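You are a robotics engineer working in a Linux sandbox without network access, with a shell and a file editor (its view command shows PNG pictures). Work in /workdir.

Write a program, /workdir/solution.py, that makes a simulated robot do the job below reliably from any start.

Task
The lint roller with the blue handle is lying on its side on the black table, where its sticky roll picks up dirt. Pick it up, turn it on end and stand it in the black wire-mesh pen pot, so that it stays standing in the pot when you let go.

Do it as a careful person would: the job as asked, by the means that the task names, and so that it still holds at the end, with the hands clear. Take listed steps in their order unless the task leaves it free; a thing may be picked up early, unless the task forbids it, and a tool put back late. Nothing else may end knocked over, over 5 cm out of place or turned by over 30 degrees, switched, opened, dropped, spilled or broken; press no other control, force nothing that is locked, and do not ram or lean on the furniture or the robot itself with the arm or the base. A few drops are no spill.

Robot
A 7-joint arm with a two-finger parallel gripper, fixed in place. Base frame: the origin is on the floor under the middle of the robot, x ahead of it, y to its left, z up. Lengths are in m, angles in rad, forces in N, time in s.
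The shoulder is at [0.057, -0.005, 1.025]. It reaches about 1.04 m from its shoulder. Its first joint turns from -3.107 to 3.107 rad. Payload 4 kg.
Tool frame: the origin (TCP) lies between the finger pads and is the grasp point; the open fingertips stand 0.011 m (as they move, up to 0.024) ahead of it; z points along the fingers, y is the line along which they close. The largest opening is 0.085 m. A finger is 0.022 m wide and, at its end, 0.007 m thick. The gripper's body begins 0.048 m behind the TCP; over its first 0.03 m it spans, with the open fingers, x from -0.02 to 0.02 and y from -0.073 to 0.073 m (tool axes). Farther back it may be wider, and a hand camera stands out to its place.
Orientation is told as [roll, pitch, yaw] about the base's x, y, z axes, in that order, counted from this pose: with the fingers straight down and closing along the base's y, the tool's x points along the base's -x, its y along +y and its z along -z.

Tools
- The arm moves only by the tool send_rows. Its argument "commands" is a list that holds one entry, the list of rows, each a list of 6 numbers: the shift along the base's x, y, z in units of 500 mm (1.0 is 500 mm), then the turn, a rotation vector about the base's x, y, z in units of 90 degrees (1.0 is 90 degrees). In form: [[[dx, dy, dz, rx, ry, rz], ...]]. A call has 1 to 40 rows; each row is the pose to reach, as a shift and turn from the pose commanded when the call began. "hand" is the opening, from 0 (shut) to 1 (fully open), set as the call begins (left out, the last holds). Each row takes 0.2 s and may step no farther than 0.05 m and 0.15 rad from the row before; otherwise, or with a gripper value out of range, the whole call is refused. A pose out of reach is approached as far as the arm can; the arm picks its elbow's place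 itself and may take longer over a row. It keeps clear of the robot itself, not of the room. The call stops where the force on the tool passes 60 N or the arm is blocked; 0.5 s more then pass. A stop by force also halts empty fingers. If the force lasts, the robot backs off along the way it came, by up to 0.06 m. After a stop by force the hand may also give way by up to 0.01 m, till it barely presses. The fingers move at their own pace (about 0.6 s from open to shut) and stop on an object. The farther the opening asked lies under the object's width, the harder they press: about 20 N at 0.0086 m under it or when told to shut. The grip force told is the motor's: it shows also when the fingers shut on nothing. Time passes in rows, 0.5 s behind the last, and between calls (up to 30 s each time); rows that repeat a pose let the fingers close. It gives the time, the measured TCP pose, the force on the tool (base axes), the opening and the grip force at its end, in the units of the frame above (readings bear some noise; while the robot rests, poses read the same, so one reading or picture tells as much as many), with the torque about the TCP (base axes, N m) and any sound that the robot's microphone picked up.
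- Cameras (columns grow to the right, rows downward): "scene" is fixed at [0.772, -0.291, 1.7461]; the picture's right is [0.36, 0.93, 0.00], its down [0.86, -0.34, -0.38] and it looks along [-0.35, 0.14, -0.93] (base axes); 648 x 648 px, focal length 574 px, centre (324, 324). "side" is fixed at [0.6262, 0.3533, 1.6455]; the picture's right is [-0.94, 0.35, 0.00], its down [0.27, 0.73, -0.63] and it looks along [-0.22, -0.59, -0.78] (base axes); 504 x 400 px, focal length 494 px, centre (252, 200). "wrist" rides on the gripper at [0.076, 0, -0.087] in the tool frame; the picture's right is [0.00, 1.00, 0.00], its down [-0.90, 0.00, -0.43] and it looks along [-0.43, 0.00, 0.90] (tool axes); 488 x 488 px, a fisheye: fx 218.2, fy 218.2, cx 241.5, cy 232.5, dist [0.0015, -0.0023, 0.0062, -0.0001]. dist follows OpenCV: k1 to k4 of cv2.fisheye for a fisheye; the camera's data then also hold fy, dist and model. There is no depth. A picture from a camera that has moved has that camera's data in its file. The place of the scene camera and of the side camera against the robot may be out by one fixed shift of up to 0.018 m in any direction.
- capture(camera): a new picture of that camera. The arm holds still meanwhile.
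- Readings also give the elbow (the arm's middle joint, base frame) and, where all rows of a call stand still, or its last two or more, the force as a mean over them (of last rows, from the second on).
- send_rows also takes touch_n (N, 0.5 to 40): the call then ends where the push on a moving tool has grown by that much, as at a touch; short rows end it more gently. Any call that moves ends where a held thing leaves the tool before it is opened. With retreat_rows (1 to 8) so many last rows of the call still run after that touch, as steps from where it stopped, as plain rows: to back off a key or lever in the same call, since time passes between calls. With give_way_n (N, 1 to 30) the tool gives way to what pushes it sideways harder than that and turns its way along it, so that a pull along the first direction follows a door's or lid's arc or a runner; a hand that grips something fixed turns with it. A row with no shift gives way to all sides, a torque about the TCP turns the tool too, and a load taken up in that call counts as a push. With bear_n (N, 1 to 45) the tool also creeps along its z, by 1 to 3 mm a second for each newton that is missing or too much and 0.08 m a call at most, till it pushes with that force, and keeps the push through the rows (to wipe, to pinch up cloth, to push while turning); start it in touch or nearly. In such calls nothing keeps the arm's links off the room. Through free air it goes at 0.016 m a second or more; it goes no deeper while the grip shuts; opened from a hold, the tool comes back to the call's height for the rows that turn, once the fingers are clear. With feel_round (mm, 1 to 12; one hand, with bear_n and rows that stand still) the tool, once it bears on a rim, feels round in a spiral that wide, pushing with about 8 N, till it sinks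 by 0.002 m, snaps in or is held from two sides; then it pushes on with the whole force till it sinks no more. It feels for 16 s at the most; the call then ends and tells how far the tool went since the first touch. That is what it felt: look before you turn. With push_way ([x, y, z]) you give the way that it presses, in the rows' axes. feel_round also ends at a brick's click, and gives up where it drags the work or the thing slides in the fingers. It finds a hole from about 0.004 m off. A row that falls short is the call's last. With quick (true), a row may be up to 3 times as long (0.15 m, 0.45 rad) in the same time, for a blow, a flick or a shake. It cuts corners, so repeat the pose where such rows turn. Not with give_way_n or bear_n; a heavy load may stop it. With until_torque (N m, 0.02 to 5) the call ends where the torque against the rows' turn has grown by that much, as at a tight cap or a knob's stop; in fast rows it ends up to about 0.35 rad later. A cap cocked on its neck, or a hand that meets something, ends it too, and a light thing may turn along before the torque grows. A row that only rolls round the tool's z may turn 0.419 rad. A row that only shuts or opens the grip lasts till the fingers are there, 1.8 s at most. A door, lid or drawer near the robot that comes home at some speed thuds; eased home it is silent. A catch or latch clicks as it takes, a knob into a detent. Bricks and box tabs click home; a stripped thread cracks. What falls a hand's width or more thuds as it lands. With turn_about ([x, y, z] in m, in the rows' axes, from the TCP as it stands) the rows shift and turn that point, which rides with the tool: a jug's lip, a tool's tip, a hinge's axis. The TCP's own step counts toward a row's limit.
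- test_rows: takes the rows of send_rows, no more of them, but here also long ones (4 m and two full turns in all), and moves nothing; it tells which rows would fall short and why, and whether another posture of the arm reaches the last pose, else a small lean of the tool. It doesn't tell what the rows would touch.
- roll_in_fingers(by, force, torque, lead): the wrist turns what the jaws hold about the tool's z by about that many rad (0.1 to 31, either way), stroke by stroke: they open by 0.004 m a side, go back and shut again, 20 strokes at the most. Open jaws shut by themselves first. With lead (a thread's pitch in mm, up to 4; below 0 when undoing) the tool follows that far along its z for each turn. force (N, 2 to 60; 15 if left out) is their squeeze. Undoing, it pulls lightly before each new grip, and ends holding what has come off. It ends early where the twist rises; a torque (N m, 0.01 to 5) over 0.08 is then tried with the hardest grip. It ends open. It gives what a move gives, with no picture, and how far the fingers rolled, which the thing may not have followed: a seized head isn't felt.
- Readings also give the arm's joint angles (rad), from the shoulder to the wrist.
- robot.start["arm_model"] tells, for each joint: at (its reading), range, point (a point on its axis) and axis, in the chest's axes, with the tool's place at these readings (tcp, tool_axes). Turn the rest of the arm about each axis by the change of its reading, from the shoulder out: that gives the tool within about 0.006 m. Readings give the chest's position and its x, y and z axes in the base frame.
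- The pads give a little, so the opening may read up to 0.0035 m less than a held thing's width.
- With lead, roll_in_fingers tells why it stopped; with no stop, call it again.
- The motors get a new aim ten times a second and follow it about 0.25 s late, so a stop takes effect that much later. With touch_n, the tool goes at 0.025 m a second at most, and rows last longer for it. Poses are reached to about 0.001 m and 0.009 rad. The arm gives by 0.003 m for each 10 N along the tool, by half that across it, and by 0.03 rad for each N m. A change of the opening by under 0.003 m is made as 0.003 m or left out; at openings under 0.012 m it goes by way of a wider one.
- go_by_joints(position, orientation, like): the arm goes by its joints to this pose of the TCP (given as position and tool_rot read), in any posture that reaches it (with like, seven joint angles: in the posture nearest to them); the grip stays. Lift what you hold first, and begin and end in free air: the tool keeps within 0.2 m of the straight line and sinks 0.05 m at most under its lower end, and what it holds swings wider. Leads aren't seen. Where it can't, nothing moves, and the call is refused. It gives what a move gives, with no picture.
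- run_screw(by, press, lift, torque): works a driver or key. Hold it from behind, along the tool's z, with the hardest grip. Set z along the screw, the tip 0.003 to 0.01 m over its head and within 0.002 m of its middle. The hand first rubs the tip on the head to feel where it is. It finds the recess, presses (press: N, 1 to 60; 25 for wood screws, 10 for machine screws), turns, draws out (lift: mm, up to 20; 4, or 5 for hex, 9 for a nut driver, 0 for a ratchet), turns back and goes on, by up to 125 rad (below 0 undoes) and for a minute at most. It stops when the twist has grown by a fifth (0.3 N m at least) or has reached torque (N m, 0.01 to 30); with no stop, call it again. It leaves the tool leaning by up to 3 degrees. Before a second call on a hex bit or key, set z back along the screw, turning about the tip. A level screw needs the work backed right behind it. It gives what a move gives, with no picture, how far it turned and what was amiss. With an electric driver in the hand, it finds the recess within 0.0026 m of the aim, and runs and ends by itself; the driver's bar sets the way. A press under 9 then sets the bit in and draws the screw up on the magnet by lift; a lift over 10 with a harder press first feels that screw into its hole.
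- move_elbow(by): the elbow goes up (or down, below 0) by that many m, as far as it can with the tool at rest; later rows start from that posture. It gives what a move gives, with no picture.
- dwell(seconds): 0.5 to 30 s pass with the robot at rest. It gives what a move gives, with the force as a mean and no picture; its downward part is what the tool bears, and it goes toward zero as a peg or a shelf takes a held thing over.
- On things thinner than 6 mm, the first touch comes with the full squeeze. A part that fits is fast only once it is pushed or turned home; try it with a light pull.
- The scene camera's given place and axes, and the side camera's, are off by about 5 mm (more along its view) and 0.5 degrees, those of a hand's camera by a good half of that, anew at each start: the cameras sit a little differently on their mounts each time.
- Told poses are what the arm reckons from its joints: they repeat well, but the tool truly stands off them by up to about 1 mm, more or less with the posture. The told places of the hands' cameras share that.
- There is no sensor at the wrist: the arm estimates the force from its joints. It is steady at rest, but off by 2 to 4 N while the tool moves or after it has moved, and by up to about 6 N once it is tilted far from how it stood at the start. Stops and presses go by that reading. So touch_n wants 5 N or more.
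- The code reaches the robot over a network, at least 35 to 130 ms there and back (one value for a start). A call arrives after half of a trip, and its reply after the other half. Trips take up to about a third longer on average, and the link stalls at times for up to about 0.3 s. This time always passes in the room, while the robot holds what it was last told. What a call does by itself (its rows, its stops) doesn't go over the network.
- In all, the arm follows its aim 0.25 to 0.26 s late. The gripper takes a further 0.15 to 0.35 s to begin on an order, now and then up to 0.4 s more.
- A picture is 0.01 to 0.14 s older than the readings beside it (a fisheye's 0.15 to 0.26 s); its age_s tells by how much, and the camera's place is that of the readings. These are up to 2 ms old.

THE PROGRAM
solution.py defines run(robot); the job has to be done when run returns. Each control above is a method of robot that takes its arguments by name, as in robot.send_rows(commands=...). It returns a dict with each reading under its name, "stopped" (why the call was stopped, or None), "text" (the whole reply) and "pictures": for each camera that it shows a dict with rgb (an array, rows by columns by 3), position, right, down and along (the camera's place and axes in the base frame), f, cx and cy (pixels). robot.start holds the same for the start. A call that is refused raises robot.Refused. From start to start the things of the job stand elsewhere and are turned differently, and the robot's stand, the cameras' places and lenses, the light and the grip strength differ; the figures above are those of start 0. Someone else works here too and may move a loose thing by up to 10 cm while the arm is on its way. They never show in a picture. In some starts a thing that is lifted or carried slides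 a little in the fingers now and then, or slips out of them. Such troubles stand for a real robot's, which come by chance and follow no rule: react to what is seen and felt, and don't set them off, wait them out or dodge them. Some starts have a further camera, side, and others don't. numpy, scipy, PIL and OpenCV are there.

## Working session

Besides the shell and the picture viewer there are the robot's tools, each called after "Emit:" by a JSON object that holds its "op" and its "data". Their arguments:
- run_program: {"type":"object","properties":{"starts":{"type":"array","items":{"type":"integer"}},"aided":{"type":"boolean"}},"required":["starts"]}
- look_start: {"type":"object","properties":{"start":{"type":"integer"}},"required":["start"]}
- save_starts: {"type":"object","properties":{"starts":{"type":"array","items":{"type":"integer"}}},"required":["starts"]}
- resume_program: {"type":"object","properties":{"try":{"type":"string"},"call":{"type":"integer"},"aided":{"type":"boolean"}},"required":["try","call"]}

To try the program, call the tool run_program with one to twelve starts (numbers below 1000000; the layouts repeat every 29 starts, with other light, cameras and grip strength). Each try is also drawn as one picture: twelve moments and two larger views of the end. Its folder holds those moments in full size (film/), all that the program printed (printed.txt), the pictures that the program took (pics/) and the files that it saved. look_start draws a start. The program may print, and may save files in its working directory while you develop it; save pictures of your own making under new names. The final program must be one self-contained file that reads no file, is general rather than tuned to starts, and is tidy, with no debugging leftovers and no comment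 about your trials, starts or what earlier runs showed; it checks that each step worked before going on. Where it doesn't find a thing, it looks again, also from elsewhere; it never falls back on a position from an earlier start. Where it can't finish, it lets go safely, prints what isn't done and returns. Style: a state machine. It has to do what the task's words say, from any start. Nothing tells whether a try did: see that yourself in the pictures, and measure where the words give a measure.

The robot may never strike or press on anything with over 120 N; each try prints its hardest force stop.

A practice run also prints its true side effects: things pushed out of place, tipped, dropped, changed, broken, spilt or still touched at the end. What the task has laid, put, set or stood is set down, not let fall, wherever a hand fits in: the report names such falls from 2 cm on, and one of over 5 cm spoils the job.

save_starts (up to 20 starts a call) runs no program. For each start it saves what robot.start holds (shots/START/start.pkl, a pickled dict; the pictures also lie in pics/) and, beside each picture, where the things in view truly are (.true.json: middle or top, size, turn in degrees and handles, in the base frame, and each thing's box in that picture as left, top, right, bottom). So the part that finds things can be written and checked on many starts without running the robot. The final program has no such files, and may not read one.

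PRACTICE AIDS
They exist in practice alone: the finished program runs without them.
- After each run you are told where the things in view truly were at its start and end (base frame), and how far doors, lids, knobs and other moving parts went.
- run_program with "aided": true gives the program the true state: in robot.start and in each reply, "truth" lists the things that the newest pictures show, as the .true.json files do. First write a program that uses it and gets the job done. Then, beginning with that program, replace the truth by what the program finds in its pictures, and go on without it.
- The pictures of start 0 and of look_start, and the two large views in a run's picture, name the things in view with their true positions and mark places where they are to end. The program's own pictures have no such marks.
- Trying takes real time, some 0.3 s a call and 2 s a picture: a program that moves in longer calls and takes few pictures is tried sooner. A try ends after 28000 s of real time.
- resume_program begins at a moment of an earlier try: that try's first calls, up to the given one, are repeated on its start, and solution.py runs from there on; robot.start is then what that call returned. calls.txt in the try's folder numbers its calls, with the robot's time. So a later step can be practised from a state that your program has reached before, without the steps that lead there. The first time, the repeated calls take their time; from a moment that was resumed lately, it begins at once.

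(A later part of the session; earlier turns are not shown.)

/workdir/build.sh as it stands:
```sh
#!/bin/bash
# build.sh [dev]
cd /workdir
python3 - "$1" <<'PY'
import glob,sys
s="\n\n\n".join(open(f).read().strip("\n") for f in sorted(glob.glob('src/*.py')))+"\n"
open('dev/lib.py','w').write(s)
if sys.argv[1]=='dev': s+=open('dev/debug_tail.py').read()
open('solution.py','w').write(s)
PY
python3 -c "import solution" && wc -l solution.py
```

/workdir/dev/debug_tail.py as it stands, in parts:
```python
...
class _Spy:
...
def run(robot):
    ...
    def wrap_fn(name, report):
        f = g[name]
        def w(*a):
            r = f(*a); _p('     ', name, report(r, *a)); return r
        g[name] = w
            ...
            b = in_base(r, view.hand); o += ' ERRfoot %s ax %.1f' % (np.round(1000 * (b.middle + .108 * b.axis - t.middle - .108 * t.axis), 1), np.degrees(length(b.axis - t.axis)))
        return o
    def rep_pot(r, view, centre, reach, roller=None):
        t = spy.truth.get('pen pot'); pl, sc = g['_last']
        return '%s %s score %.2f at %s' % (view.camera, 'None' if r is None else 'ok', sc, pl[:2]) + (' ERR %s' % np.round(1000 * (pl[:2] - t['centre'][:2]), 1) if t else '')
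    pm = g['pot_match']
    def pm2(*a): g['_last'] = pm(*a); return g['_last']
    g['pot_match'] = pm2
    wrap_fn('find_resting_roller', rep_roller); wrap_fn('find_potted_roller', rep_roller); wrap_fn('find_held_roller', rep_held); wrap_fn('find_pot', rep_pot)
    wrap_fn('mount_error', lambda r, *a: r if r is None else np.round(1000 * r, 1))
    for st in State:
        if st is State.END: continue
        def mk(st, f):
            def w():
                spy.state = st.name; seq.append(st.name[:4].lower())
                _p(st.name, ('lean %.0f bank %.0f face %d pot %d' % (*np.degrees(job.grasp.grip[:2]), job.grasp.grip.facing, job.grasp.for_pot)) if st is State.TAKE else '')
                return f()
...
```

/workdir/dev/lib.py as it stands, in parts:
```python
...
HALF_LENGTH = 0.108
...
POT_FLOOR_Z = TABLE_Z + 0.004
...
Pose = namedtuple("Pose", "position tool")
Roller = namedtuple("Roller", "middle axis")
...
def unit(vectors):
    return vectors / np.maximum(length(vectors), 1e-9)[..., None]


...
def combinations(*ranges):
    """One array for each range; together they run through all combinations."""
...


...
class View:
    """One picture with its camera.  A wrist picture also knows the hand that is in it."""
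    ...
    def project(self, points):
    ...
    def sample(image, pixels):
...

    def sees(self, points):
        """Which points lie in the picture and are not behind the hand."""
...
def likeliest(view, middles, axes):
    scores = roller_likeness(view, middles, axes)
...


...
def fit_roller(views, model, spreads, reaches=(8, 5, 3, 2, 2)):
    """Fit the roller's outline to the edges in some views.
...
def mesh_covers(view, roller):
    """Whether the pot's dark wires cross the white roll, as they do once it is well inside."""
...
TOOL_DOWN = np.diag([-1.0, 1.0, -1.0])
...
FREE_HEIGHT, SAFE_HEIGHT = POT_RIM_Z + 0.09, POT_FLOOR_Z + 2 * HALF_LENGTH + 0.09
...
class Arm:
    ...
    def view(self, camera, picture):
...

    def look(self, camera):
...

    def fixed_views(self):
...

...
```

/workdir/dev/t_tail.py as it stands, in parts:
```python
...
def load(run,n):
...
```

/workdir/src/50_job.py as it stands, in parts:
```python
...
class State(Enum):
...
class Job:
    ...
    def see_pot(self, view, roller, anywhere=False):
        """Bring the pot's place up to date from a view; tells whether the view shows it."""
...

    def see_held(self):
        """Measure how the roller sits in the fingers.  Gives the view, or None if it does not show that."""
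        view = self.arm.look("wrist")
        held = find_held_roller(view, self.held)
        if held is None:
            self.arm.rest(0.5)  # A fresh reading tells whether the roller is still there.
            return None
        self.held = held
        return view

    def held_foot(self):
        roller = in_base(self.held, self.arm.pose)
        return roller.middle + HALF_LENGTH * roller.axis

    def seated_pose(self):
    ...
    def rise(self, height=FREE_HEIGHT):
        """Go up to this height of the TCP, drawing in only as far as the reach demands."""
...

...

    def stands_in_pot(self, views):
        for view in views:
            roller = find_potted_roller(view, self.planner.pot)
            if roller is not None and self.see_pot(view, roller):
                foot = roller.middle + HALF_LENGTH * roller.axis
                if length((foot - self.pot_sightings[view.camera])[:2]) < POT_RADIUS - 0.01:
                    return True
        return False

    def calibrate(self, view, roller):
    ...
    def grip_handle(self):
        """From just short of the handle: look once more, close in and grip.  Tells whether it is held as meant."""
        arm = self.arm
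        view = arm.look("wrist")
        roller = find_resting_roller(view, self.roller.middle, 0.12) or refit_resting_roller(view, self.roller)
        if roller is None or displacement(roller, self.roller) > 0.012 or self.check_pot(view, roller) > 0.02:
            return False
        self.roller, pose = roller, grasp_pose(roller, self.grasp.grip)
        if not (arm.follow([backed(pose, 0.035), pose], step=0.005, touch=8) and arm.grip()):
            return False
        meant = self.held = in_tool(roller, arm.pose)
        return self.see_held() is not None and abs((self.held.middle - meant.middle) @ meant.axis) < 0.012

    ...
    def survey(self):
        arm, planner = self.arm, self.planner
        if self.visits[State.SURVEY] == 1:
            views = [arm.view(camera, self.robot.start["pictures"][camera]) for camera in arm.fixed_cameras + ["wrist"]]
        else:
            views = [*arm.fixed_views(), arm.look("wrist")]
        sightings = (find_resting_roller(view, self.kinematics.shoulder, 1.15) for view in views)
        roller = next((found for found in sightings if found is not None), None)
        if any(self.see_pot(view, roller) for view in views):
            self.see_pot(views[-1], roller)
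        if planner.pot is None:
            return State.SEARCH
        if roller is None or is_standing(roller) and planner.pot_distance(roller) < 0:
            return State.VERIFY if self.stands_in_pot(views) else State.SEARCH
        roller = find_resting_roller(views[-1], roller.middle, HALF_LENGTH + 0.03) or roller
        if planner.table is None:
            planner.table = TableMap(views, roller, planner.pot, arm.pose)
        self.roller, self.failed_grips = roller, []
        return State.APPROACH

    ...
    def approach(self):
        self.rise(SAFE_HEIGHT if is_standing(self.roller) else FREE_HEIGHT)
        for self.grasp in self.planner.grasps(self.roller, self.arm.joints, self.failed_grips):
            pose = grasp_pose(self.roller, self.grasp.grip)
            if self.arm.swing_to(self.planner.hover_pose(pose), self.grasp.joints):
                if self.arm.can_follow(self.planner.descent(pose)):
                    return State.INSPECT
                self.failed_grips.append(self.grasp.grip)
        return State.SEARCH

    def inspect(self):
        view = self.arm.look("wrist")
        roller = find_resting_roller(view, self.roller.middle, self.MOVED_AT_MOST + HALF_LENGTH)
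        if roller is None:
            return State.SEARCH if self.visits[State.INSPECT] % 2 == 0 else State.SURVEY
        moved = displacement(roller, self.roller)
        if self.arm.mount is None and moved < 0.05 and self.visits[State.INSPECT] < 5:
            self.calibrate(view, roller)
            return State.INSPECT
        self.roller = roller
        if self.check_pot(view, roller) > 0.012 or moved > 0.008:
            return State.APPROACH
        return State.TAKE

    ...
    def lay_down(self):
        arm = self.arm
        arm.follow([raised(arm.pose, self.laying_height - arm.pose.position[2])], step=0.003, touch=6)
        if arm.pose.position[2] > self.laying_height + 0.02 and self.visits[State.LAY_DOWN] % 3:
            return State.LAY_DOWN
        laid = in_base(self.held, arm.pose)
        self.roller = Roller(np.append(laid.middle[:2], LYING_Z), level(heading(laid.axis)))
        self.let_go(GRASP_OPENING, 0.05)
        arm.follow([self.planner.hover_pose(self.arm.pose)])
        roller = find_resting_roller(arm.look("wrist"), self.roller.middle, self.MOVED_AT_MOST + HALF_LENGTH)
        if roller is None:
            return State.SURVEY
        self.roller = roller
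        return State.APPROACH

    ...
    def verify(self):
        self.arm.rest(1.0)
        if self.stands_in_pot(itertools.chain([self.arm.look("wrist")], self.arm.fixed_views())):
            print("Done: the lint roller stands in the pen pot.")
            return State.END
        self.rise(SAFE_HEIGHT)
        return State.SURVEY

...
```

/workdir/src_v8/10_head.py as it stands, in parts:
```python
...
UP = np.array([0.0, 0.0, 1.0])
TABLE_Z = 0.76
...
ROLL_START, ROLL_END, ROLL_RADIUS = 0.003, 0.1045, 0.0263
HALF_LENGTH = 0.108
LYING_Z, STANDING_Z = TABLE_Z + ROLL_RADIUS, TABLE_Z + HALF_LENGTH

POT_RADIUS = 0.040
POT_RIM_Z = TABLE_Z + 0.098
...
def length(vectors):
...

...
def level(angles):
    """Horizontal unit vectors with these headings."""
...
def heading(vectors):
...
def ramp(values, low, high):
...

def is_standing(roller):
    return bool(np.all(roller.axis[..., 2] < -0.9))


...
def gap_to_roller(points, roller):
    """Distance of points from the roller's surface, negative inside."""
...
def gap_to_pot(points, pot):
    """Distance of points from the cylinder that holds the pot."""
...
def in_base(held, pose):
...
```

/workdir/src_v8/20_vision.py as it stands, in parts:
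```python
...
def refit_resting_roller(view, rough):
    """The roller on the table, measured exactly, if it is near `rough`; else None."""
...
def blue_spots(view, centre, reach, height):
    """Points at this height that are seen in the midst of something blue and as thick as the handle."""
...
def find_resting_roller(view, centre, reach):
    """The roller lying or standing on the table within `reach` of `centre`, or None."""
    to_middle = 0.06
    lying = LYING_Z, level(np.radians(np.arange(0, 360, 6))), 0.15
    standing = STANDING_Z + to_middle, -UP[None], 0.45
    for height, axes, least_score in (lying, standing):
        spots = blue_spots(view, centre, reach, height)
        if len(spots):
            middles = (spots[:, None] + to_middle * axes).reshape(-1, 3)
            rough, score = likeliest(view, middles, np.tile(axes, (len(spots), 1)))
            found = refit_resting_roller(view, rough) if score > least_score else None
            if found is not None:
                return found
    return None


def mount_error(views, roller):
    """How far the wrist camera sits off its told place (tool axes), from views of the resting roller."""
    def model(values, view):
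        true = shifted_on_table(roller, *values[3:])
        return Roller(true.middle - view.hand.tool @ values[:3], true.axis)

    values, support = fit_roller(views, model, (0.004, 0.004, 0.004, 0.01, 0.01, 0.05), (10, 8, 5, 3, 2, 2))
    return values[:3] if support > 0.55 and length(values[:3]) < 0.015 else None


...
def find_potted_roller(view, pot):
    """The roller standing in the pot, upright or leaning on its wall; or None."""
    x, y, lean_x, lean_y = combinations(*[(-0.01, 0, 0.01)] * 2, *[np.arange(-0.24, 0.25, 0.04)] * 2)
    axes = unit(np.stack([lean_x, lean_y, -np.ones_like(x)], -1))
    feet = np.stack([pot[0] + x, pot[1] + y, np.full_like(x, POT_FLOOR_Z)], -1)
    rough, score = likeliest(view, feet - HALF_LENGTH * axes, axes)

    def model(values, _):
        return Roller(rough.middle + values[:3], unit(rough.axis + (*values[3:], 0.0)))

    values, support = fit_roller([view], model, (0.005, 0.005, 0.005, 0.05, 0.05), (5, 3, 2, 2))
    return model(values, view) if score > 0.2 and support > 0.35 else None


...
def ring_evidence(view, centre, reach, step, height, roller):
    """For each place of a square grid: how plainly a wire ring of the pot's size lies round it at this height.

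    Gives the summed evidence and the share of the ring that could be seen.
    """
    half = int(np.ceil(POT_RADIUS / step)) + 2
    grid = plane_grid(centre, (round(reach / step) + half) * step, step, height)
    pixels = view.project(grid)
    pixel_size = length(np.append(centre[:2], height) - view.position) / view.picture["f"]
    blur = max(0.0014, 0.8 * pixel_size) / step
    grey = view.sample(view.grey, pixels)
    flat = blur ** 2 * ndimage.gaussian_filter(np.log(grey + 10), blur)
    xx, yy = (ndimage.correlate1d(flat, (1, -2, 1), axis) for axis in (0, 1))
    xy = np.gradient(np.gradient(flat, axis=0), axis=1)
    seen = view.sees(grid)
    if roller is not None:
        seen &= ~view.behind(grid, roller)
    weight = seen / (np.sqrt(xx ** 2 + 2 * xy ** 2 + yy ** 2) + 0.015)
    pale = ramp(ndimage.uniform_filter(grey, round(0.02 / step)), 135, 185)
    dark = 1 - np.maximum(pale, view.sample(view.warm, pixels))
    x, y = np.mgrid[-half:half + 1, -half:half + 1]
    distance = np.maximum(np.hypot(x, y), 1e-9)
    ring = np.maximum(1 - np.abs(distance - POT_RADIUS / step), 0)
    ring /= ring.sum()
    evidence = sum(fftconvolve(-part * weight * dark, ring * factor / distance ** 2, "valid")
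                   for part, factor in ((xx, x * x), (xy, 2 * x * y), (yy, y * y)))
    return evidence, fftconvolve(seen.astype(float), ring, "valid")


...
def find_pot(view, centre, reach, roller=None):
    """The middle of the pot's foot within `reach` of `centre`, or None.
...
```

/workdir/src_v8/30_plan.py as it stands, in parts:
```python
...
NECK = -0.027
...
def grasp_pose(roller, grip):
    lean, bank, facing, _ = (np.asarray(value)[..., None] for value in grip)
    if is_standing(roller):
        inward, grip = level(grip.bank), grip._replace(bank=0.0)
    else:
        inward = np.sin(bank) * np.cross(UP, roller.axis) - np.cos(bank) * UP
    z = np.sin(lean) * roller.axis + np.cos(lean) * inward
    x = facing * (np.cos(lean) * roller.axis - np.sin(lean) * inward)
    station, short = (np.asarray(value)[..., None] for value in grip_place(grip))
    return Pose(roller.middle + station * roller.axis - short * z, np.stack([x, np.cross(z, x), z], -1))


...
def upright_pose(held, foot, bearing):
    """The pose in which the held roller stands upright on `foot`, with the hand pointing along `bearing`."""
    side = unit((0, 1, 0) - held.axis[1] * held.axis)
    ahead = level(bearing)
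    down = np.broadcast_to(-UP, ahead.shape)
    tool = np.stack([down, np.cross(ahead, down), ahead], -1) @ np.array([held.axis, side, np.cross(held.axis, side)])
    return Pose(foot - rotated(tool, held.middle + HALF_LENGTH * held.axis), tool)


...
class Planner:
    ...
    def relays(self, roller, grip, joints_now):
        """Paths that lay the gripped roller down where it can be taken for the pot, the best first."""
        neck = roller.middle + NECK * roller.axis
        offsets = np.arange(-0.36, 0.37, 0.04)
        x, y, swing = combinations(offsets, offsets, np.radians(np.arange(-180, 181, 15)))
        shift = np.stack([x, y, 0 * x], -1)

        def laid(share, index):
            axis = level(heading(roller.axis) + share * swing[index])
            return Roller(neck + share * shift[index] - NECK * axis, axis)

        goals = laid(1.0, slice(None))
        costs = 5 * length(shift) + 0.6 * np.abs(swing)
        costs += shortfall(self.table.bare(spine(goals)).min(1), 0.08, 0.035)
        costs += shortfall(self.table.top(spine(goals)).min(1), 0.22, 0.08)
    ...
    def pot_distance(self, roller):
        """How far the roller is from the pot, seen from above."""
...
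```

```bash
cd /workdir && cat dev/common.py dev/scn_stand.py dev/t_log.py | head -120; ls runs/031_start340; ls runs/*/log.pkl | wc -l; nproc
```

```text
import pickle,json,glob,os,numpy as np,cv2
from scipy.spatial.transform import Rotation as Rot
def load(i):
    s=pickle.load(open(f'/workdir/shots/{i}/start.pkl','rb'))
    th={}
    for f in glob.glob(f'/workdir/shots/{i}/pics/*.true.json'):
        for t in json.load(open(f))['things']: th[t['name']]=t
    return s,th
def _scenario(job):
    """Test: the first time, stand the roller on the table beside the pot."""
    real = job.carry; done = []
    def carry():
        if done: return real()
        done.append(1); pl, arm = job.planner, job.arm
        b, path = next((b, p) for b, p in pl.carries(job.held, arm.joints, (0, 0), []) if arm.can_follow(p) and length((in_base(job.held, p[11]).middle - pl.pot)[:2]) > 0.1)
        arm.follow(path[:12], step=0.022); job.see_held()
        foot = job.held_foot(); down = upright_pose(job.held, np.append(foot[:2], TABLE_Z), b)
        arm.follow([raised(down, 0.008)], step=0.008); arm.follow([raised(down, -0.005)], step=0.001, touch=5)
        return State.RELEASE
    job.carry = carry
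from common import *
import sys,time
exec(open('../src/10_head.py').read()+open('../src/20_vision.py').read()+open('../src/30_plan.py').read())
np.set_printoptions(precision=1,suppress=True,linewidth=200)
R0=np.diag([-1.,1,-1])
for run in sys.argv[1:]:
  log=pickle.load(open(f'../runs/{run}/log.pkl','rb'));exp=None;P=None
  for tag,cam,p,last,truth in log:
    th={t['name']:t for t in truth}
    hand=Pose(np.array(last['position']),Rot.from_euler('xyz',last['tool_rot']).as_matrix()@R0)
    v=View(p,hand if cam=='wrist' else None,last['grip_width'])
    if 'lint roller' not in th or 'sticky roll' not in th: continue
    r=Roller(np.array(th['lint roller']['centre']),np.array(th['sticky roll']['axis']))
    if 'pen pot' in th: P=np.array(th['pen pot']['centre']);P[2]=TABLE_Z
    out=f'{run} {tag} {cam}';t=time.time()
    if tag in('shut','lift','lift2','near','top','half','down') and cam=='wrist':
        h=in_tool(r,hand)
        if exp is None: exp=h
        f=find_held_roller(v,exp)
        out+=' held '+('None' if f is None else f'{1000*(f.middle-h.middle)} ax {np.degrees(f.axis-h.axis)} end {1000*(f.middle+.108*f.axis-h.middle-.108*h.axis)}')
    if tag in('open','back'):
        f=find_potted_roller(v,P)
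        out+=' stand '+('None' if f is None else f'{1000*(f.middle-r.middle)} ax {np.degrees(f.axis-r.axis)}')
    if tag in('pre','pre2','at'):
        f=find_resting_roller(v,r.middle,0.15)
        out+=' lying '+('None' if f is None else f'{1000*(f.middle-r.middle)} ax {np.degrees(f.axis-r.axis)}')
    if P is not None:
        pl,sc=pot_match(v,P+(0.02,-0.01,0),0.14,0.0015,r);pl,sc=pot_match(v,pl,0.004,0.0005,r)
        out+=f' pot {1000*(pl-P)[:2]} {sc:.2f}'
    print(out,'%.2fs'%(time.time()-t))
calls.txt
film
film.png
log.pkl
pics
printed.txt
solution.py
trace.txt
191
2
```

```bash
cd /workdir/dev && cat > t_verify.py <<'E'
"""Scores of the 'stands in the pot' check: true ends and false cases."""
import sys,glob,pickle,json,os,numpy as np
from PIL import Image
from lib import *
def potted(view,pot):
    x, y, lean_x, lean_y = combinations(*[(-0.01, 0, 0.01)] * 2, *[np.arange(-0.24, 0.25, 0.04)] * 2)
    axes = unit(np.stack([lean_x, lean_y, -np.ones_like(x)], -1))
    feet = np.stack([pot[0] + x, pot[1] + y, np.full_like(x, POT_FLOOR_Z)], -1)
    rough, score = likeliest(view, feet - HALF_LENGTH * axes, axes)
    model=lambda values,_: Roller(rough.middle + values[:3], unit(rough.axis + (*values[3:], 0.0)))
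    values, support = fit_roller([view], model, (0.005, 0.005, 0.005, 0.05, 0.05), (5, 3, 2, 2))
    r=model(values,view)
    pts=r.middle+np.linspace(-0.1,-0.01,19)[:,None]*r.axis
    handle=(view.sample(view.blue,view.project(pts))*view.sees(pts)).mean()
    return score,support,handle,mesh_covers(view,r)
def file_view(path):
    j=json.load(open(path[:-4]+'.json')); j['rgb']=np.array(Image.open(path).convert('RGB'))
    cam=path[:-4].split('_')[-1]; hand=None
    if cam=='wrist':
        A=np.array([j['right'],j['down'],j['along']]); B=np.array([[0,1,0],[-.903,0,-.43],[-.43,0,.903]])
        tool=Rotation.from_matrix(A.T@B).as_matrix(); hand=Pose(np.array(j['position'])-tool@[.076,0,-.087],tool)
    return View(cam,j,hand,0.042 if cam=='wrist' else 0)
if __name__=='__main__':
    print('false, 344')
    for p in sorted(glob.glob('../runs/032_start344/pics/*.png')):
        if int(os.path.basename(p)[:3])>=86: print(os.path.basename(p),np.round(potted(file_view(p),np.array([.469,.149,.76])),2))
    T={};F={}
    for f in sorted(glob.glob('../runs/02[4-9]*/log.pkl')):
        log=pickle.load(open(f,'rb'))
        for st,cam,p,last,truth,ex in log:
            if ex['pot'] is None or st not in('VERIFY','SURVEY','INSPECT'): continue
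            hand=Pose(np.array(last['position']),Rotation.from_euler('xyz',last['tool_rot']).as_matrix()@TOOL_DOWN)
            v=View(cam,p,hand if cam=='wrist' else None,last['grip_width'])
            (T if st=='VERIFY' else F).setdefault(cam,[]).append(potted(v,ex['pot']))
    for name,D in(('true',T),('false',F)):
        for cam,a in D.items():
            a=np.array(a,float); print(name,cam,len(a),'min',a.min(0).round(2),'p10',np.percentile(a,10,0).round(2),'max',a.max(0).round(2))
E
time python3 t_verify.py
```

```text
false, 344
086_scene.png [0.19 0.17 0.94 0.  ]
087_side.png [0.38 0.74 1.   0.  ]
088_wrist.png [0.33 0.15 0.58 0.  ]
092_scene.png [0.32 0.33 0.95 0.  ]
093_side.png [0.38 0.75 1.   0.  ]
094_wrist.png [0.26 0.19 0.9  0.  ]
097_scene.png [0.32 0.35 0.95 0.  ]
098_side.png [0.38 0.74 1.   0.  ]
099_wrist.png [0.22 0.28 0.8  0.  ]
102_scene.png [0.32 0.34 0.95 0.  ]
103_side.png [0.38 0.75 1.   0.  ]
104_wrist.png [0. 0. 0. 0.]
107_scene.png [0.32 0.3  1.   0.  ]
108_side.png [0.38 0.75 1.   0.  ]
109_wrist.png [0.34 0.35 1.   0.  ]
112_scene.png [0.32 0.37 1.   0.  ]
113_side.png [0.38 0.74 1.   0.  ]
114_wrist.png [0.24 0.21 0.88 0.  ]
117_scene.png [0.31 0.34 0.95 0.  ]
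118_side.png [0.38 0.74 1.   0.  ]
119_wrist.png [0.07 0.11 0.   0.  ]
122_scene.png [0.27 0.09 0.23 0.  ]
123_side.png [0.62 0.57 0.86 0.  ]
124_wrist.png [0.09 0.1  0.   1.  ]
126_wrist.png [0.09 0.09 0.   1.  ]
127_scene.png [0.27 0.09 0.23 0.  ]
128_side.png [0.62 0.57 0.86 0.  ]
true wrist 59 min [0.64 0.46 1.   0.  ] p10 [0.68 0.74 1.   1.  ] max [1.   0.99 1.   1.  ]
false wrist 333 min [-0.21  0.    0.    0.  ] p10 [-0.15  0.    0.    0.  ] max [0.23 0.62 0.47 1.  ]
false scene 131 min [-0.2  0.   0.   0. ] p10 [-0.18  0.1   0.    0.  ] max [0.23 0.44 0.21 1.  ]
false side 71 min [-0.2   0.07  0.    0.  ] p10 [-0.16  0.14  0.    1.  ] max [0.2  0.37 0.35 1.  ]
real	0m26.468s
user	0m25.251s
sys	0m1.009s
```

```bash
cd /workdir && cp -r src src_v9 && python3 - <<'E'
def edit(p,*pairs):
    s=open(p).read()
    for old,new in pairs:
        assert s.count(old)==1,(p,old,s.count(old))
        s=s.replace(old,new)
    open(p,'w').write(s)

edit('src/10_head.py',
('''def is_standing(roller):
''','''def foot_of(roller):
    return roller.middle + HALF_LENGTH * roller.axis


def pitch_of(roller):
    """How steeply the handle rises from the roll."""
    return np.arctan2(-roller.axis[..., 2], length(roller.axis[..., :2]))


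def on_table(place, bearing, pitch):
    """The roller with its middle over `place`, its roll on the table and its handle raised by `pitch`."""
    cos, sin = np.cos(pitch)[..., None], np.sin(pitch)[..., None]
    height = TABLE_Z + ROLL_RADIUS * cos + ROLL_END * sin
    return Roller(place * (1, 1, 0) + height * UP, cos * level(bearing) - sin * UP)


def is_standing(roller):
'''))

edit('src/20_vision.py',
('''def mount_error(views, roller):
''','''def find_propped_roller(view, pot):
    """The roller with its roll on the table, leaning on the pot's rim from outside; or None."""
    bearings = np.radians(np.arange(0, 360, 6))
    rim = pot + (POT_RIM_Z - TABLE_Z) * UP + POT_RADIUS * level(bearings)
    found, best = None, 0.6
    for pitch in np.radians(np.arange(26, 84, 6)):
        options = on_table(pot, bearings, pitch)
        spots = blue_spots(view, pot, 0.1, options.middle[2] + MID_HANDLE * np.sin(pitch))
        if not len(spots):
            continue
        middles = (spots[:, None] + MID_HANDLE * options.axis).reshape(-1, 3)
        rough, score = likeliest(view, middles, np.tile(options.axis, (len(spots), 1)))

        def model(values, _):
            return on_table(rough.middle + (*values[:2], 0.0), heading(rough.axis) + values[2], pitch + values[3])

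        if score > 0.4:
            values, support = fit_roller([view], model, (0.01, 0.01, 0.1, 0.1))
            if support > best and abs(gap_to_roller(rim, model(values, view)).min()) < 0.012:
                found, best = model(values, view), support
    return found


def mount_error(views, roller):
'''),
('''    to_middle = 0.06
    lying =''','''    lying ='''),
('STANDING_Z + to_middle','STANDING_Z + MID_HANDLE'),
('spots[:, None] + to_middle * axes','spots[:, None] + MID_HANDLE * axes'),
('score > 0.2 and support > 0.35','score > 0.5 and support > 0.35'))
edit('src/10_head.py',('''HALF_LENGTH = 0.108
''','''HALF_LENGTH = 0.108
MID_HANDLE = 0.06
'''))

edit('src/30_plan.py',
('''        inward = np.sin(bank) * np.cross(UP, roller.axis) - np.cos(bank) * UP
''','''        inward = np.sin(bank) * np.cross(UP, roller.axis) - np.cos(bank) * UP
    inward = unit(inward - (inward * roller.axis).sum(-1, keepdims=True) * roller.axis)
'''),
('''        """Paths that lay the gripped roller down where it can be taken for the pot, the best first."""
        neck = roller.middle + NECK * roller.axis
''','''        """Paths that lay the gripped roller down where it can be taken for the pot, the best first.

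        A roller that is propped on the pot keeps its slant until it has been drawn off.
        """
        neck = roller.middle + NECK * level(heading(roller.axis))
'''),
('''            axis = level(heading(roller.axis) + share * swing[index])
            return Roller(neck + share * shift[index] - NECK * axis, axis)
''','''            bearing, pitch = heading(roller.axis) + share * swing[index], pitch_of(roller) * ramp(-share, -1.0, -0.5)
            return on_table(neck + share * shift[index] - NECK * level(bearing), bearing, pitch)
'''),
('held.middle + HALF_LENGTH * held.axis','foot_of(held)'))

edit('src/50_job.py',
('''        roller = in_base(self.held, self.arm.pose)
        return roller.middle + HALF_LENGTH * roller.axis
''','''        return foot_of(in_base(self.held, self.arm.pose))
'''),
('''    def stands_in_pot(self, views):
        for view in views:
            roller = find_potted_roller(view, self.planner.pot)
            if roller is not None and self.see_pot(view, roller):
                foot = roller.middle + HALF_LENGTH * roller.axis
                if length((foot - self.pot_sightings[view.camera])[:2]) < POT_RADIUS - 0.01:
                    return True
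        return False
''','''    def stands_in_pot(self, view):
        """Whether a wrist view shows that; in the fixed cameras the white arm could pass for the roll."""
        roller = find_potted_roller(view, self.planner.pot)
        return (roller is not None and self.see_pot(view, roller)
                and length((foot_of(roller) - self.planner.pot)[:2]) < POT_RADIUS - 0.01)
'''),
('''    def see_held(self):
''','''    def see_roller(self, view, reach):
        """The roller in a wrist view, on the table near its last place or propped on the pot; or None."""
        return find_resting_roller(view, self.roller.middle, reach) or find_propped_roller(view, self.planner.pot)

    def see_held(self):
'''),
('''        roller = find_resting_roller(view, self.roller.middle, 0.12) or refit_resting_roller(view, self.roller)
''','''        roller = self.see_roller(view, 0.12) or refit_resting_roller(view, self.roller)
'''),
('''        if roller is None or is_standing(roller) and planner.pot_distance(roller) < 0:
            return State.VERIFY if self.stands_in_pot(views) else State.SEARCH
        roller = find_resting_roller(views[-1], roller.middle, HALF_LENGTH + 0.03) or roller
''','''        if roller is not None:
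            roller = find_resting_roller(views[-1], roller.middle, HALF_LENGTH + 0.03) or roller
        if roller is None or planner.pot_distance(roller) < 0.02:
            if self.stands_in_pot(views[-1]):
                return State.VERIFY
            roller = find_propped_roller(views[-1], planner.pot) or roller
        if roller is None or gap_to_pot(foot_of(roller), planner.pot) <= 0:
            return State.SEARCH
'''),
('''        self.rise(SAFE_HEIGHT if is_standing(self.roller) else FREE_HEIGHT)
''','''        self.rise(SAFE_HEIGHT if pitch_of(self.roller) > 0.1 else FREE_HEIGHT)
'''),
('''        roller = find_resting_roller(view, self.roller.middle, self.MOVED_AT_MOST + HALF_LENGTH)
        if roller is None:
            return State.SEARCH if''','''        roller = self.see_roller(view, self.MOVED_AT_MOST + HALF_LENGTH)
        if roller is None:
            return State.SEARCH if'''),
('''        roller = find_resting_roller(arm.look("wrist"), self.roller.middle, self.MOVED_AT_MOST + HALF_LENGTH)
''','''        roller = self.see_roller(arm.look("wrist"), self.MOVED_AT_MOST + HALF_LENGTH)
'''),
('''        self.roller = Roller(np.append(laid.middle[:2], LYING_Z), level(heading(laid.axis)))
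''','''        self.roller = on_table(laid.middle, heading(laid.axis), 0.0)
'''),
('''self.stands_in_pot(itertools.chain([self.arm.look("wrist")], self.arm.fixed_views())):''','''self.stands_in_pot(self.arm.look("wrist")):'''))
s=open('dev/debug_tail.py').read()
s=s.replace("wrap_fn('find_potted_roller', rep_roller);","wrap_fn('find_potted_roller', rep_roller); wrap_fn('find_propped_roller', rep_roller);")
open('dev/debug_tail.py','w').write(s)
E
./build.sh dev && cd dev && cat > t_prop.py <<'E'
import time
from t_verify import *
np.set_printoptions(precision=3,suppress=True,linewidth=200)
pot=np.array([.469,.149,.76])
for p in sorted(glob.glob('../runs/032_start344/pics/*.png')):
    if int(os.path.basename(p)[:3])>=86 and ('wrist' in p or int(os.path.basename(p)[:3])<95):
        v=file_view(p); t=time.time(); r=find_propped_roller(v,pot); t=time.time()-t
        print(os.path.basename(p),r and (r.middle,np.degrees([heading(r.axis),pitch_of(r)])),'%.1fs'%t,'pot',find_pot(v,pot+(.04,-.01,0),.15,None),'resting',find_resting_roller(v,pot,.3),'potted',find_potted_roller(v,pot))
E
python3 t_prop.py
```

```text
1564 solution.py
086_scene.png (array([0.56 , 0.126, 0.844]), array([-23.997,  36.85 ])) 0.3s pot [0.487 0.153 0.76 ] resting Roller(middle=array([0.557, 0.139, 0.786]), axis=array([ 0.856, -0.517,  0.   ])) potted None
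087_side.png (array([0.544, 0.128, 0.842]), array([-23.468,  35.816])) 0.4s pot [0.468 0.154 0.76 ] resting Roller(middle=array([0.522, 0.126, 0.786]), axis=array([ 0.953, -0.303,  0.   ])) potted None
088_wrist.png (array([0.537, 0.124, 0.843]), array([-23.783,  36.198])) 0.3s pot None resting None potted None
092_scene.png (array([0.56 , 0.126, 0.843]), array([-24.158,  36.631])) 0.4s pot [0.486 0.153 0.76 ] resting Roller(middle=array([0.557, 0.138, 0.786]), axis=array([ 0.859, -0.513,  0.   ])) potted None
093_side.png (array([0.544, 0.128, 0.842]), array([-23.462,  35.808])) 0.4s pot [0.468 0.154 0.76 ] resting Roller(middle=array([0.522, 0.126, 0.786]), axis=array([ 0.953, -0.302,  0.   ])) potted None
094_wrist.png (array([0.541, 0.127, 0.844]), array([-23.503,  37.128])) 0.5s pot [0.468 0.154 0.76 ] resting None potted None
099_wrist.png (array([0.542, 0.128, 0.84 ]), array([-24.91 ,  33.887])) 0.6s pot None resting Roller(middle=array([0.536, 0.156, 0.786]), axis=array([ 0.785, -0.619,  0.   ])) potted None
104_wrist.png None 0.0s pot None resting None potted None
109_wrist.png (array([0.539, 0.128, 0.837]), array([-24.562,  31.578])) 0.5s pot [0.466 0.153 0.76 ] resting None potted None
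114_wrist.png (array([0.539, 0.128, 0.842]), array([-24.195,  35.307])) 0.5s pot [0.467 0.153 0.76 ] resting None potted None
119_wrist.png None 0.0s pot [0.468 0.15  0.76 ] resting None potted None
124_wrist.png None 0.0s pot None resting None potted None
126_wrist.png None 0.0s pot None resting None potted None
```

```bash
cd /workdir/dev && cat > t_prop2.py <<'E'
import time,lib
from t_verify import *
np.set_printoptions(precision=3,suppress=True,linewidth=200)
def prop(view,pot):
    bearings = np.radians(np.arange(0, 360, 6))
    rim = pot + (POT_RIM_Z - TABLE_Z) * UP + POT_RADIUS * level(bearings); out=[]
    for pitch in np.radians(np.arange(26, 84, 6)):
        options = on_table(pot, bearings, pitch)
        spots = blue_spots(view, pot, 0.1, options.middle[2] + MID_HANDLE * np.sin(pitch))
        if not len(spots): continue
        middles = (spots[:, None] + MID_HANDLE * options.axis).reshape(-1, 3)
        rough, score = likeliest(view, middles, np.tile(options.axis, (len(spots), 1)))
        model=lambda values,_: on_table(rough.middle + (*values[:2], 0.0), heading(rough.axis) + values[2], pitch + values[3])
        if score>0.3:
            values, support = fit_roller([view], model, (0.01, 0.01, 0.1, 0.1)); r=model(values,view)
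            out.append((support,score,np.degrees(pitch_of(r)),gap_to_roller(rim,r).min(),gap_to_pot(foot_of(r),pot)))
    return np.array(sorted(out,reverse=True)).reshape(-1,5)
pot=np.array([.468,.153,.76])
for n in ('088','094','099','109','114'):
    print(n);print(prop(file_view(f'../runs/032_start344/pics/{n}_wrist.png'),pot)[:3])
N=0
for f in sorted(glob.glob('../runs/0*/log.pkl')):
    if int(f.split('/')[2][:3])<14: continue
    for e in pickle.load(open(f,'rb')):
        if len(e)!=6: break
        st,cam,p,last,truth,ex=e
        if ex['pot'] is None or cam!='wrist' or st not in('VERIFY','SURVEY','INSPECT','LAY_DOWN','TAKE') or last['grip_width']<0.036: continue
        hand=Pose(np.array(last['position']),Rotation.from_euler('xyz',last['tool_rot']).as_matrix()@TOOL_DOWN)
        o=prop(View(cam,p,hand,last['grip_width']),ex['pot']); N+=1
        o=o[(np.abs(o[:,3])<0.016)&(o[:,0]>0.45)]
        if len(o): print(f.split('/')[2],st,ex['n'],o[0])
print(N)
E
time python3 t_prop2.py
```

```text
088
[[ 0.98   0.848 36.231 -0.002  0.12 ]
 [ 0.98   0.761 36.257 -0.002  0.12 ]
 [ 0.98   0.727 36.18  -0.002  0.12 ]]
094
[[ 0.906  1.    37.234  0.001  0.121]
 [ 0.906  0.987 37.294  0.001  0.121]
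 [ 0.906  0.946 37.112  0.001  0.122]]
099
[[ 1.     0.999 34.048 -0.004  0.125]
 [ 1.     0.998 34.851 -0.002  0.125]
 [ 1.     0.994 33.842 -0.005  0.126]]
109
[[ 1.     0.947 33.09  -0.007  0.124]
 [ 1.     0.894 31.59  -0.009  0.125]
 [ 1.     0.886 32.434 -0.008  0.125]]
114
[[ 0.921  0.692 48.375  0.012  0.101]
 [ 0.887  0.835 37.42   0.001  0.121]
 [ 0.887  0.834 37.495  0.001  0.121]]
014_start228 VERIFY 55 [ 0.875  0.949 87.077  0.001  0.   ]
014_start229 VERIFY 33 [ 0.79   0.706 77.496  0.011  0.   ]
014_start230 VERIFY 57 [ 0.862  0.884 86.6   -0.004  0.   ]
014_start231 VERIFY 55 [ 0.889  0.924 86.268  0.011  0.   ]
014_start232 VERIFY 36 [ 0.885  0.91  87.614  0.002  0.   ]
014_start233 VERIFY 32 [ 0.897  0.718 88.255  0.002  0.   ]
014_start234 VERIFY 57 [ 0.862  0.895 80.329  0.01   0.   ]
014_start235 VERIFY 39 [ 0.718  0.946 79.69   0.01   0.   ]
014_start236 VERIFY 38 [ 0.879  0.965 86.866  0.004  0.   ]
014_start237 VERIFY 74 [ 0.853  0.697 86.497  0.001  0.   ]
014_start238 VERIFY 33 [ 0.889  0.96  88.009  0.004  0.   ]
014_start239 VERIFY 52 [ 0.906  0.899 87.568  0.009  0.   ]
016_start240 VERIFY 83 [ 0.813  0.872 80.705  0.012  0.   ]
016_start241 VERIFY 56 [ 0.839  0.905 88.044  0.004  0.   ]
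016_start242 VERIFY 36 [ 0.885  0.716 86.755 -0.001  0.   ]
016_start243 VERIFY 57 [ 0.866  0.812 87.152  0.003  0.   ]
016_start244 VERIFY 57 [ 0.846  0.793 86.782  0.     0.   ]
016_start245 VERIFY 37 [ 0.897  0.984 87.632  0.     0.   ]
016_start246 VERIFY 60 [ 0.829  0.947 86.566  0.     0.   ]
016_start247 VERIFY 59 [ 0.884  0.972 87.881  0.001  0.   ]
016_start248 VERIFY 81 [ 0.897  0.952 87.248  0.002  0.   ]
016_start249 VERIFY 33 [ 0.716  0.783 79.849  0.009  0.   ]
016_start250 VERIFY 42 [ 0.85   0.917 86.986  0.005  0.   ]
016_start251 VERIFY 55 [ 0.816  0.874 79.358  0.01   0.   ]
019_start1 VERIFY 71 [ 0.901  0.718 87.865  0.002  0.   ]
019_start14 VERIFY 73 [ 0.838  0.873 89.432 -0.001  0.   ]
019_start17 VERIFY 66 [ 0.837  0.747 77.384  0.012  0.   ]
019_start18 VERIFY 78 [ 0.973  0.996 88.336  0.006  0.   ]
019_start4 VERIFY 73 [ 0.872  0.783 87.241 -0.002  0.   ]
019_start9 VERIFY 74 [ 0.825  0.992 87.468  0.006  0.   ]
020_start203 VERIFY 57 [ 0.838  0.843 87.329  0.006  0.   ]
020_start219 VERIFY 103 [ 0.897  0.862 87.178  0.002  0.   ]
020_start252 VERIFY 61 [ 0.889  0.924 87.951  0.002  0.   ]
020_start253 VERIFY 78 [ 0.974  0.91  87.833  0.008  0.   ]
020_start255 SURVEY 55 [ 0.59   0.462 70.263 -0.003  0.034]
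020_start255 VERIFY 110 [ 0.838  0.796 86.898  0.008  0.   ]
020_start263 VERIFY 99 [ 0.93   0.804 87.585  0.012  0.   ]
020_start264 VERIFY 79 [ 0.692  0.756 79.075  0.008  0.   ]
020_start265 VERIFY 39 [ 0.94   0.99  88.357 -0.004  0.   ]
020_start266 VERIFY 56 [ 0.88   0.841 87.227  0.003  0.   ]
020_start267 VERIFY 40 [ 0.86   0.888 87.171 -0.001  0.   ]
020_start268 VERIFY 60 [ 0.905  0.983 88.185  0.004  0.   ]
020_start269 VERIFY 215 [ 0.893  0.869 87.777  0.006  0.   ]
024_start237 VERIFY 99 [ 0.945  0.668 88.634  0.006  0.   ]
024_start266 VERIFY 57 [ 0.887  0.96  87.168  0.001  0.   ]
024_start270 VERIFY 67 [ 0.85   0.884 87.854  0.009  0.   ]
024_start272 VERIFY 88 [ 0.644  0.552 33.961 -0.002  0.1  ]
024_start273 VERIFY 60 [ 0.625  0.724 75.362 -0.008  0.019]
024_start277 VERIFY 59 [ 0.974  0.748 89.042  0.008  0.   ]
024_start281 VERIFY 61 [ 0.838  0.954 86.823  0.002  0.   ]
024_start283 VERIFY 38 [ 0.904  0.698 87.97   0.003  0.   ]
024_start285 VERIFY 53 [ 0.86   0.896 87.287 -0.002  0.   ]
024_start295 VERIFY 99 [ 0.889  0.936 87.012 -0.002  0.   ]
024_start298 VERIFY 111 [ 0.855  0.99  81.074  0.011  0.   ]
024_start324 VERIFY 61 [ 0.821  0.95  86.343  0.002  0.   ]
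025_start271 VERIFY 34 [ 0.846  0.924 84.725 -0.003  0.   ]
025_start274 VERIFY 42 [ 0.767  0.992 79.798  0.01   0.   ]
025_start275 VERIFY 37 [ 0.878  0.895 87.554  0.007  0.   ]
025_start276 VERIFY 42 [ 0.818  0.727 80.991 -0.001  0.   ]
025_start278 VERIFY 36 [ 0.687  0.697 74.023 -0.009  0.019]
025_start279 VERIFY 40 [ 0.848  0.976 86.76   0.004  0.   ]
025_start280 VERIFY 55 [ 0.813  0.713 86.627 -0.     0.   ]
025_start282 VERIFY 59 [ 0.885  0.927 87.287  0.007  0.   ]
025_start284 VERIFY 87 [ 0.922  0.8   86.232  0.001  0.   ]
025_start286 VERIFY 37 [ 0.678  0.798 80.09  -0.002  0.   ]
025_start287 VERIFY 38 [ 0.878  0.709 87.748 -0.001  0.   ]
025_start288 VERIFY 61 [ 0.966  0.984 89.154  0.004  0.   ]
026_start289 VERIFY 58 [ 0.889  0.867 87.886 -0.002  0.   ]
026_start290 VERIFY 41 [ 0.829  0.922 86.936  0.002  0.   ]
026_start291 VERIFY 44 [ 0.709  0.642 78.819 -0.004  0.   ]
026_start292 VERIFY 76 [ 0.88   0.972 86.994 -0.     0.   ]
026_start293 VERIFY 36 [ 0.815  0.65  87.153 -0.001  0.   ]
026_start296 VERIFY 64 [ 0.865  0.819 85.953 -0.     0.   ]
026_start297 VERIFY 59 [ 0.879  0.846 86.964  0.001  0.   ]
026_start299 VERIFY 39 [ 0.863  0.97  87.703  0.007  0.   ]
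026_start300 VERIFY 37 [ 0.847  0.876 87.023  0.003  0.   ]
026_start301 VERIFY 57 [ 0.907  0.841 87.96   0.005  0.   ]
026_start302 VERIFY 56 [ 0.897  0.715 88.222  0.004  0.   ]
028_start294 VERIFY 61 [ 0.983  0.919 88.227  0.01   0.   ]
028_start303 VERIFY 39 [ 0.888  0.886 87.172  0.001  0.   ]
028_start304 VERIFY 36 [ 0.856  0.832 86.548  0.001  0.   ]
028_start305 VERIFY 38 [ 0.87   0.738 87.434  0.004  0.   ]
028_start307 VERIFY 55 [ 0.834  0.741 86.599  0.001  0.   ]
028_start313 SURVEY 49 [ 0.683  0.343 28.736 -0.006  0.095]
028_start313 VERIFY 84 [ 0.863  0.878 87.336  0.004  0.   ]
028_start315 VERIFY 42 [ 0.973  0.917 88.173  0.004  0.   ]
028_start316 VERIFY 43 [ 0.966  0.825 88.47   0.007  0.   ]
028_start320 VERIFY 55 [ 0.923  0.77  88.202  0.012  0.   ]
028_start322 VERIFY 72 [ 0.786  0.782 86.649 -0.003  0.   ]
028_start323 VERIFY 61 [ 0.895  0.969 87.373 -0.003  0.   ]
028_start329 VERIFY 53 [ 0.851  0.941 76.582  0.007  0.   ]
029_start306 VERIFY 56 [ 0.88   0.739 89.138  0.003  0.   ]
029_start308 VERIFY 58 [ 0.878  0.833 87.864  0.005  0.   ]
029_start309 VERIFY 60 [ 0.978  0.834 89.054  0.002  0.   ]
029_start310 VERIFY 124 [ 0.966  0.904 88.783  0.009  0.   ]
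029_start311 VERIFY 55 [ 0.906  0.907 87.197  0.005  0.   ]
029_start312 VERIFY 53 [ 0.897  0.73  88.391  0.006  0.   ]
029_start314 VERIFY 103 [ 0.927  0.878 86.529  0.     0.   ]
029_start317 VERIFY 55 [ 0.9    0.709 87.724  0.004  0.   ]
029_start318 VERIFY 58 [ 0.872  0.965 86.742 -0.003  0.   ]
029_start319 VERIFY 41 [ 0.833  0.809 82.478 -0.004  0.   ]
029_start321 VERIFY 61 [ 0.895  0.91  87.485 -0.001  0.   ]
029_start325 VERIFY 166 [ 0.915  0.867 87.481 -0.     0.   ]
031_start333 VERIFY 37 [ 0.881  0.903 87.296  0.004  0.   ]
031_start340 VERIFY 83 [ 0.863  0.938 87.696 -0.001  0.   ]
941
real	1m35.667s
user	1m32.338s
sys	0m2.801s
```

```bash
cd /workdir && python3 - <<'E'
def edit(p,*pairs):
    s=open(p).read()
    for old,new in pairs:
        assert s.count(old)==1,(p,old,s.count(old))
        s=s.replace(old,new)
    open(p,'w').write(s)
edit('src/20_vision.py',
('''    found, best = None, 0.6
    for pitch in''','''    found, best = None, 0.0
    for pitch in'''),
('''        if score > 0.4:
            values, support = fit_roller([view], model, (0.01, 0.01, 0.1, 0.1))
            if support > best and abs(gap_to_roller(rim, model(values, view)).min()) < 0.012:
                found, best = model(values, view), support
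''','''        if score > 0.6:
            values, support = fit_roller([view], model, (0.01, 0.01, 0.1, 0.1))
            roller = model(values, view)
            leans = abs(gap_to_roller(rim, roller).min()) < 0.012 and gap_to_pot(foot_of(roller), pot) > 0.02
            if leans and support > 0.75 and score + support > best:
                found, best = roller, score + support
'''))
edit('src/50_job.py',
('''        """The roller in a wrist view, on the table near its last place or propped on the pot; or None."""
        return find_resting_roller(view, self.roller.middle, reach) or find_propped_roller(view, self.planner.pot)
''','''        """The roller in a wrist view, propped on the pot or on the table near its last place; or None."""
        return find_propped_roller(view, self.planner.pot) or find_resting_roller(view, self.roller.middle, reach)
'''))
E
cat > dev/scn_resume.py <<'E'


import os as _os
_run0 = run
def run(robot):
    """Resume: borrow the start's data, then go on from the resumed moment."""
    s0 = _pk.load(open(_START, 'rb'))
    now = dict(robot.start)
    print({k: type(v).__name__ for k, v in now.items()}, list(now.get('pictures', {})))
    _run0(robot)
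E
grep -n "resume\|_START" -r dev/*.py | head; ls shots | tr '\n' ' '; ./build.sh dev
```

```text
dev/calib.py:18:    global ROLL_RADIUS,ROLL_START,ROLL_END,HANDLE_STATIONS,HANDLE_RADII
dev/calib.py:20:    ROLL_RADIUS,ROLL_START,ROLL_END=s[:3];HANDLE_STATIONS=(s[7],-0.072,-0.022,s[3]);HANDLE_RADII=(s[8],s[6],s[5],s[4])
dev/calib2.py:23:    global ROLL_RADIUS,ROLL_START,ROLL_END,HANDLE_STATIONS,HANDLE_RADII,HALF_LENGTH
dev/calib2.py:25:    ROLL_RADIUS,ROLL_START,ROLL_END=s[:3];HANDLE_STATIONS=(s[7],-0.072,-0.022,s[3]);HANDLE_RADII=(s[8],s[6],s[5],s[4]);HALF_LENGTH=-s[7]
dev/lib.py:27:ROLL_START, ROLL_END, ROLL_RADIUS = 0.003, 0.1045, 0.0263
dev/lib.py:102:    return np.where(stations < ROLL_START, np.interp(stations, HANDLE_STATIONS, HANDLE_RADII), ROLL_RADIUS)
dev/lib.py:142:    for start, end, radius in ((-HALF_LENGTH, ROLL_START, np.interp(along, HANDLE_STATIONS, HANDLE_RADII)),
dev/lib.py:143:                               (ROLL_START, HALF_LENGTH, ROLL_RADIUS)):
dev/lib.py:280:    if eye_station < ROLL_START:
dev/lib.py:283:        add_arc(ROLL_START, ROLL_RADIUS, -1, True, False)
0 1 10 11 12 13 14 15 16 17 18 19 2 20 21 22 23 24 25 26 27 28 29 3 30 31 32 33 34 35 36 37 38 39 4 5 6 7 8 9 1566 solution.py
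```

Emit:
{"op": "resume_program", "data": {"try": "032_start344", "call": 71, "aided": true}}

```text
start 344: the program crashed; ended at 108 s after 0 calls; force stops 0; side effects: none; picture: runs/033_start344/film.png
truly, at the start (base frame, m): lint roller middle [0.739, 0.043, 0.786], turned 97.0 degrees; pen pot middle [0.51, 0.135, 0.809], turned -152.0 degrees
truly, at the end (base frame, m): lint roller middle [0.552, 0.116, 0.855], turned -18.0 degrees; pen pot middle [0.5, 0.138, 0.809], turned -154.0 degrees; sticky roll middle [0.586, 0.105, 0.815], turned to 0.3 degrees (shut 0.0, open 360.0); wave transfer middle [0.764, 0.146, 0.76], its own corners [[0.718, 0.199, 0.76], [0.711, 0.1, 0.76], [0.81, 0.092, 0.76], [0.818, 0.192, 0.76]], 100% lying open; flower transfer middle [0.77, 0.27, 0.76], its own corners [[0.715, 0.314, 0.76], [0.726, 0.215, 0.76], [0.825, 0.225, 0.76], [0.815, 0.325, 0.76]], 100% lying open
truly, parts that move: sticky roll turns from 0 (shut) to 360 (open) degrees: 0 at the start, -7.6 to 0.3 on the way, 0.3 at the end
surv t 108.4
Traceback (most recent call last):
  File "solution.py", line 1564, in run
    try: job.run()
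         ~~~~~~~^^
  File "solution.py", line 1146, in run
    state = getattr(self, state.name.lower())()
  File "solution.py", line 1560, in w
    return f()
  File "solution.py", line 1254, in survey
    views = [arm.view(camera, self.robot.start["pictures"][camera]) for camera in arm.fixed_cameras + ["wrist"]]
                              ~~~~~~~~~~~~~~~~~~~~~~~~~~~~^^^^^^^^
KeyError: 'wrist'
```

```bash
cd /workdir && cat > dev/scn_resume.py <<'E'


_run0 = run
def run(robot):
    """Resume test: the resumed reply has no pictures, so take some."""
    pics = {}
    for cam in ('scene', 'side', 'wrist'):
        try: pics[cam] = robot.capture(camera=cam)['pictures'][cam]
        except robot.Refused: pass
    robot.start['pictures'] = pics
    _run0(robot)
E
./build.sh dev && cat dev/scn_resume.py >> solution.py
```

```text
1566 solution.py
```

Emit:
{"op": "resume_program", "data": {"try": "032_start344", "call": 71, "aided": true}}

```text
start 344: the program ran to its end; ended at 218 s after 64 calls; force stops 0; side effects: none; picture: runs/034_start344/film.png
truly, at the start (base frame, m): lint roller middle [0.739, 0.043, 0.786], turned 97.0 degrees; pen pot middle [0.51, 0.135, 0.809], turned -152.0 degrees
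truly, at the end (base frame, m): lint roller middle [0.499, 0.141, 0.872], turned -18.0 degrees; pen pot middle [0.499, 0.138, 0.809], turned -155.0 degrees; sticky roll middle [0.499, 0.141, 0.818], turned to -0.6 degrees (shut 0.0, open 360.0); wave transfer middle [0.764, 0.146, 0.76], its own corners [[0.718, 0.199, 0.76], [0.711, 0.1, 0.76], [0.81, 0.092, 0.76], [0.818, 0.192, 0.76]], 100% lying open; flower transfer middle [0.77, 0.27, 0.76], its own corners [[0.715, 0.314, 0.76], [0.726, 0.215, 0.76], [0.825, 0.225, 0.76], [0.815, 0.325, 0.76]], 100% lying open
truly, parts that move: sticky roll turns from 0 (shut) to 360 (open) degrees: 0.3 at the start, -0.7 to 2.2 on the way, -0.6 at the end
Done: the lint roller stands in the pen pot.
surv appr sear surv appr insp insp take rela lay_ appr insp take lift upen carr alig alig lowe seat rele veri t 217.5
```

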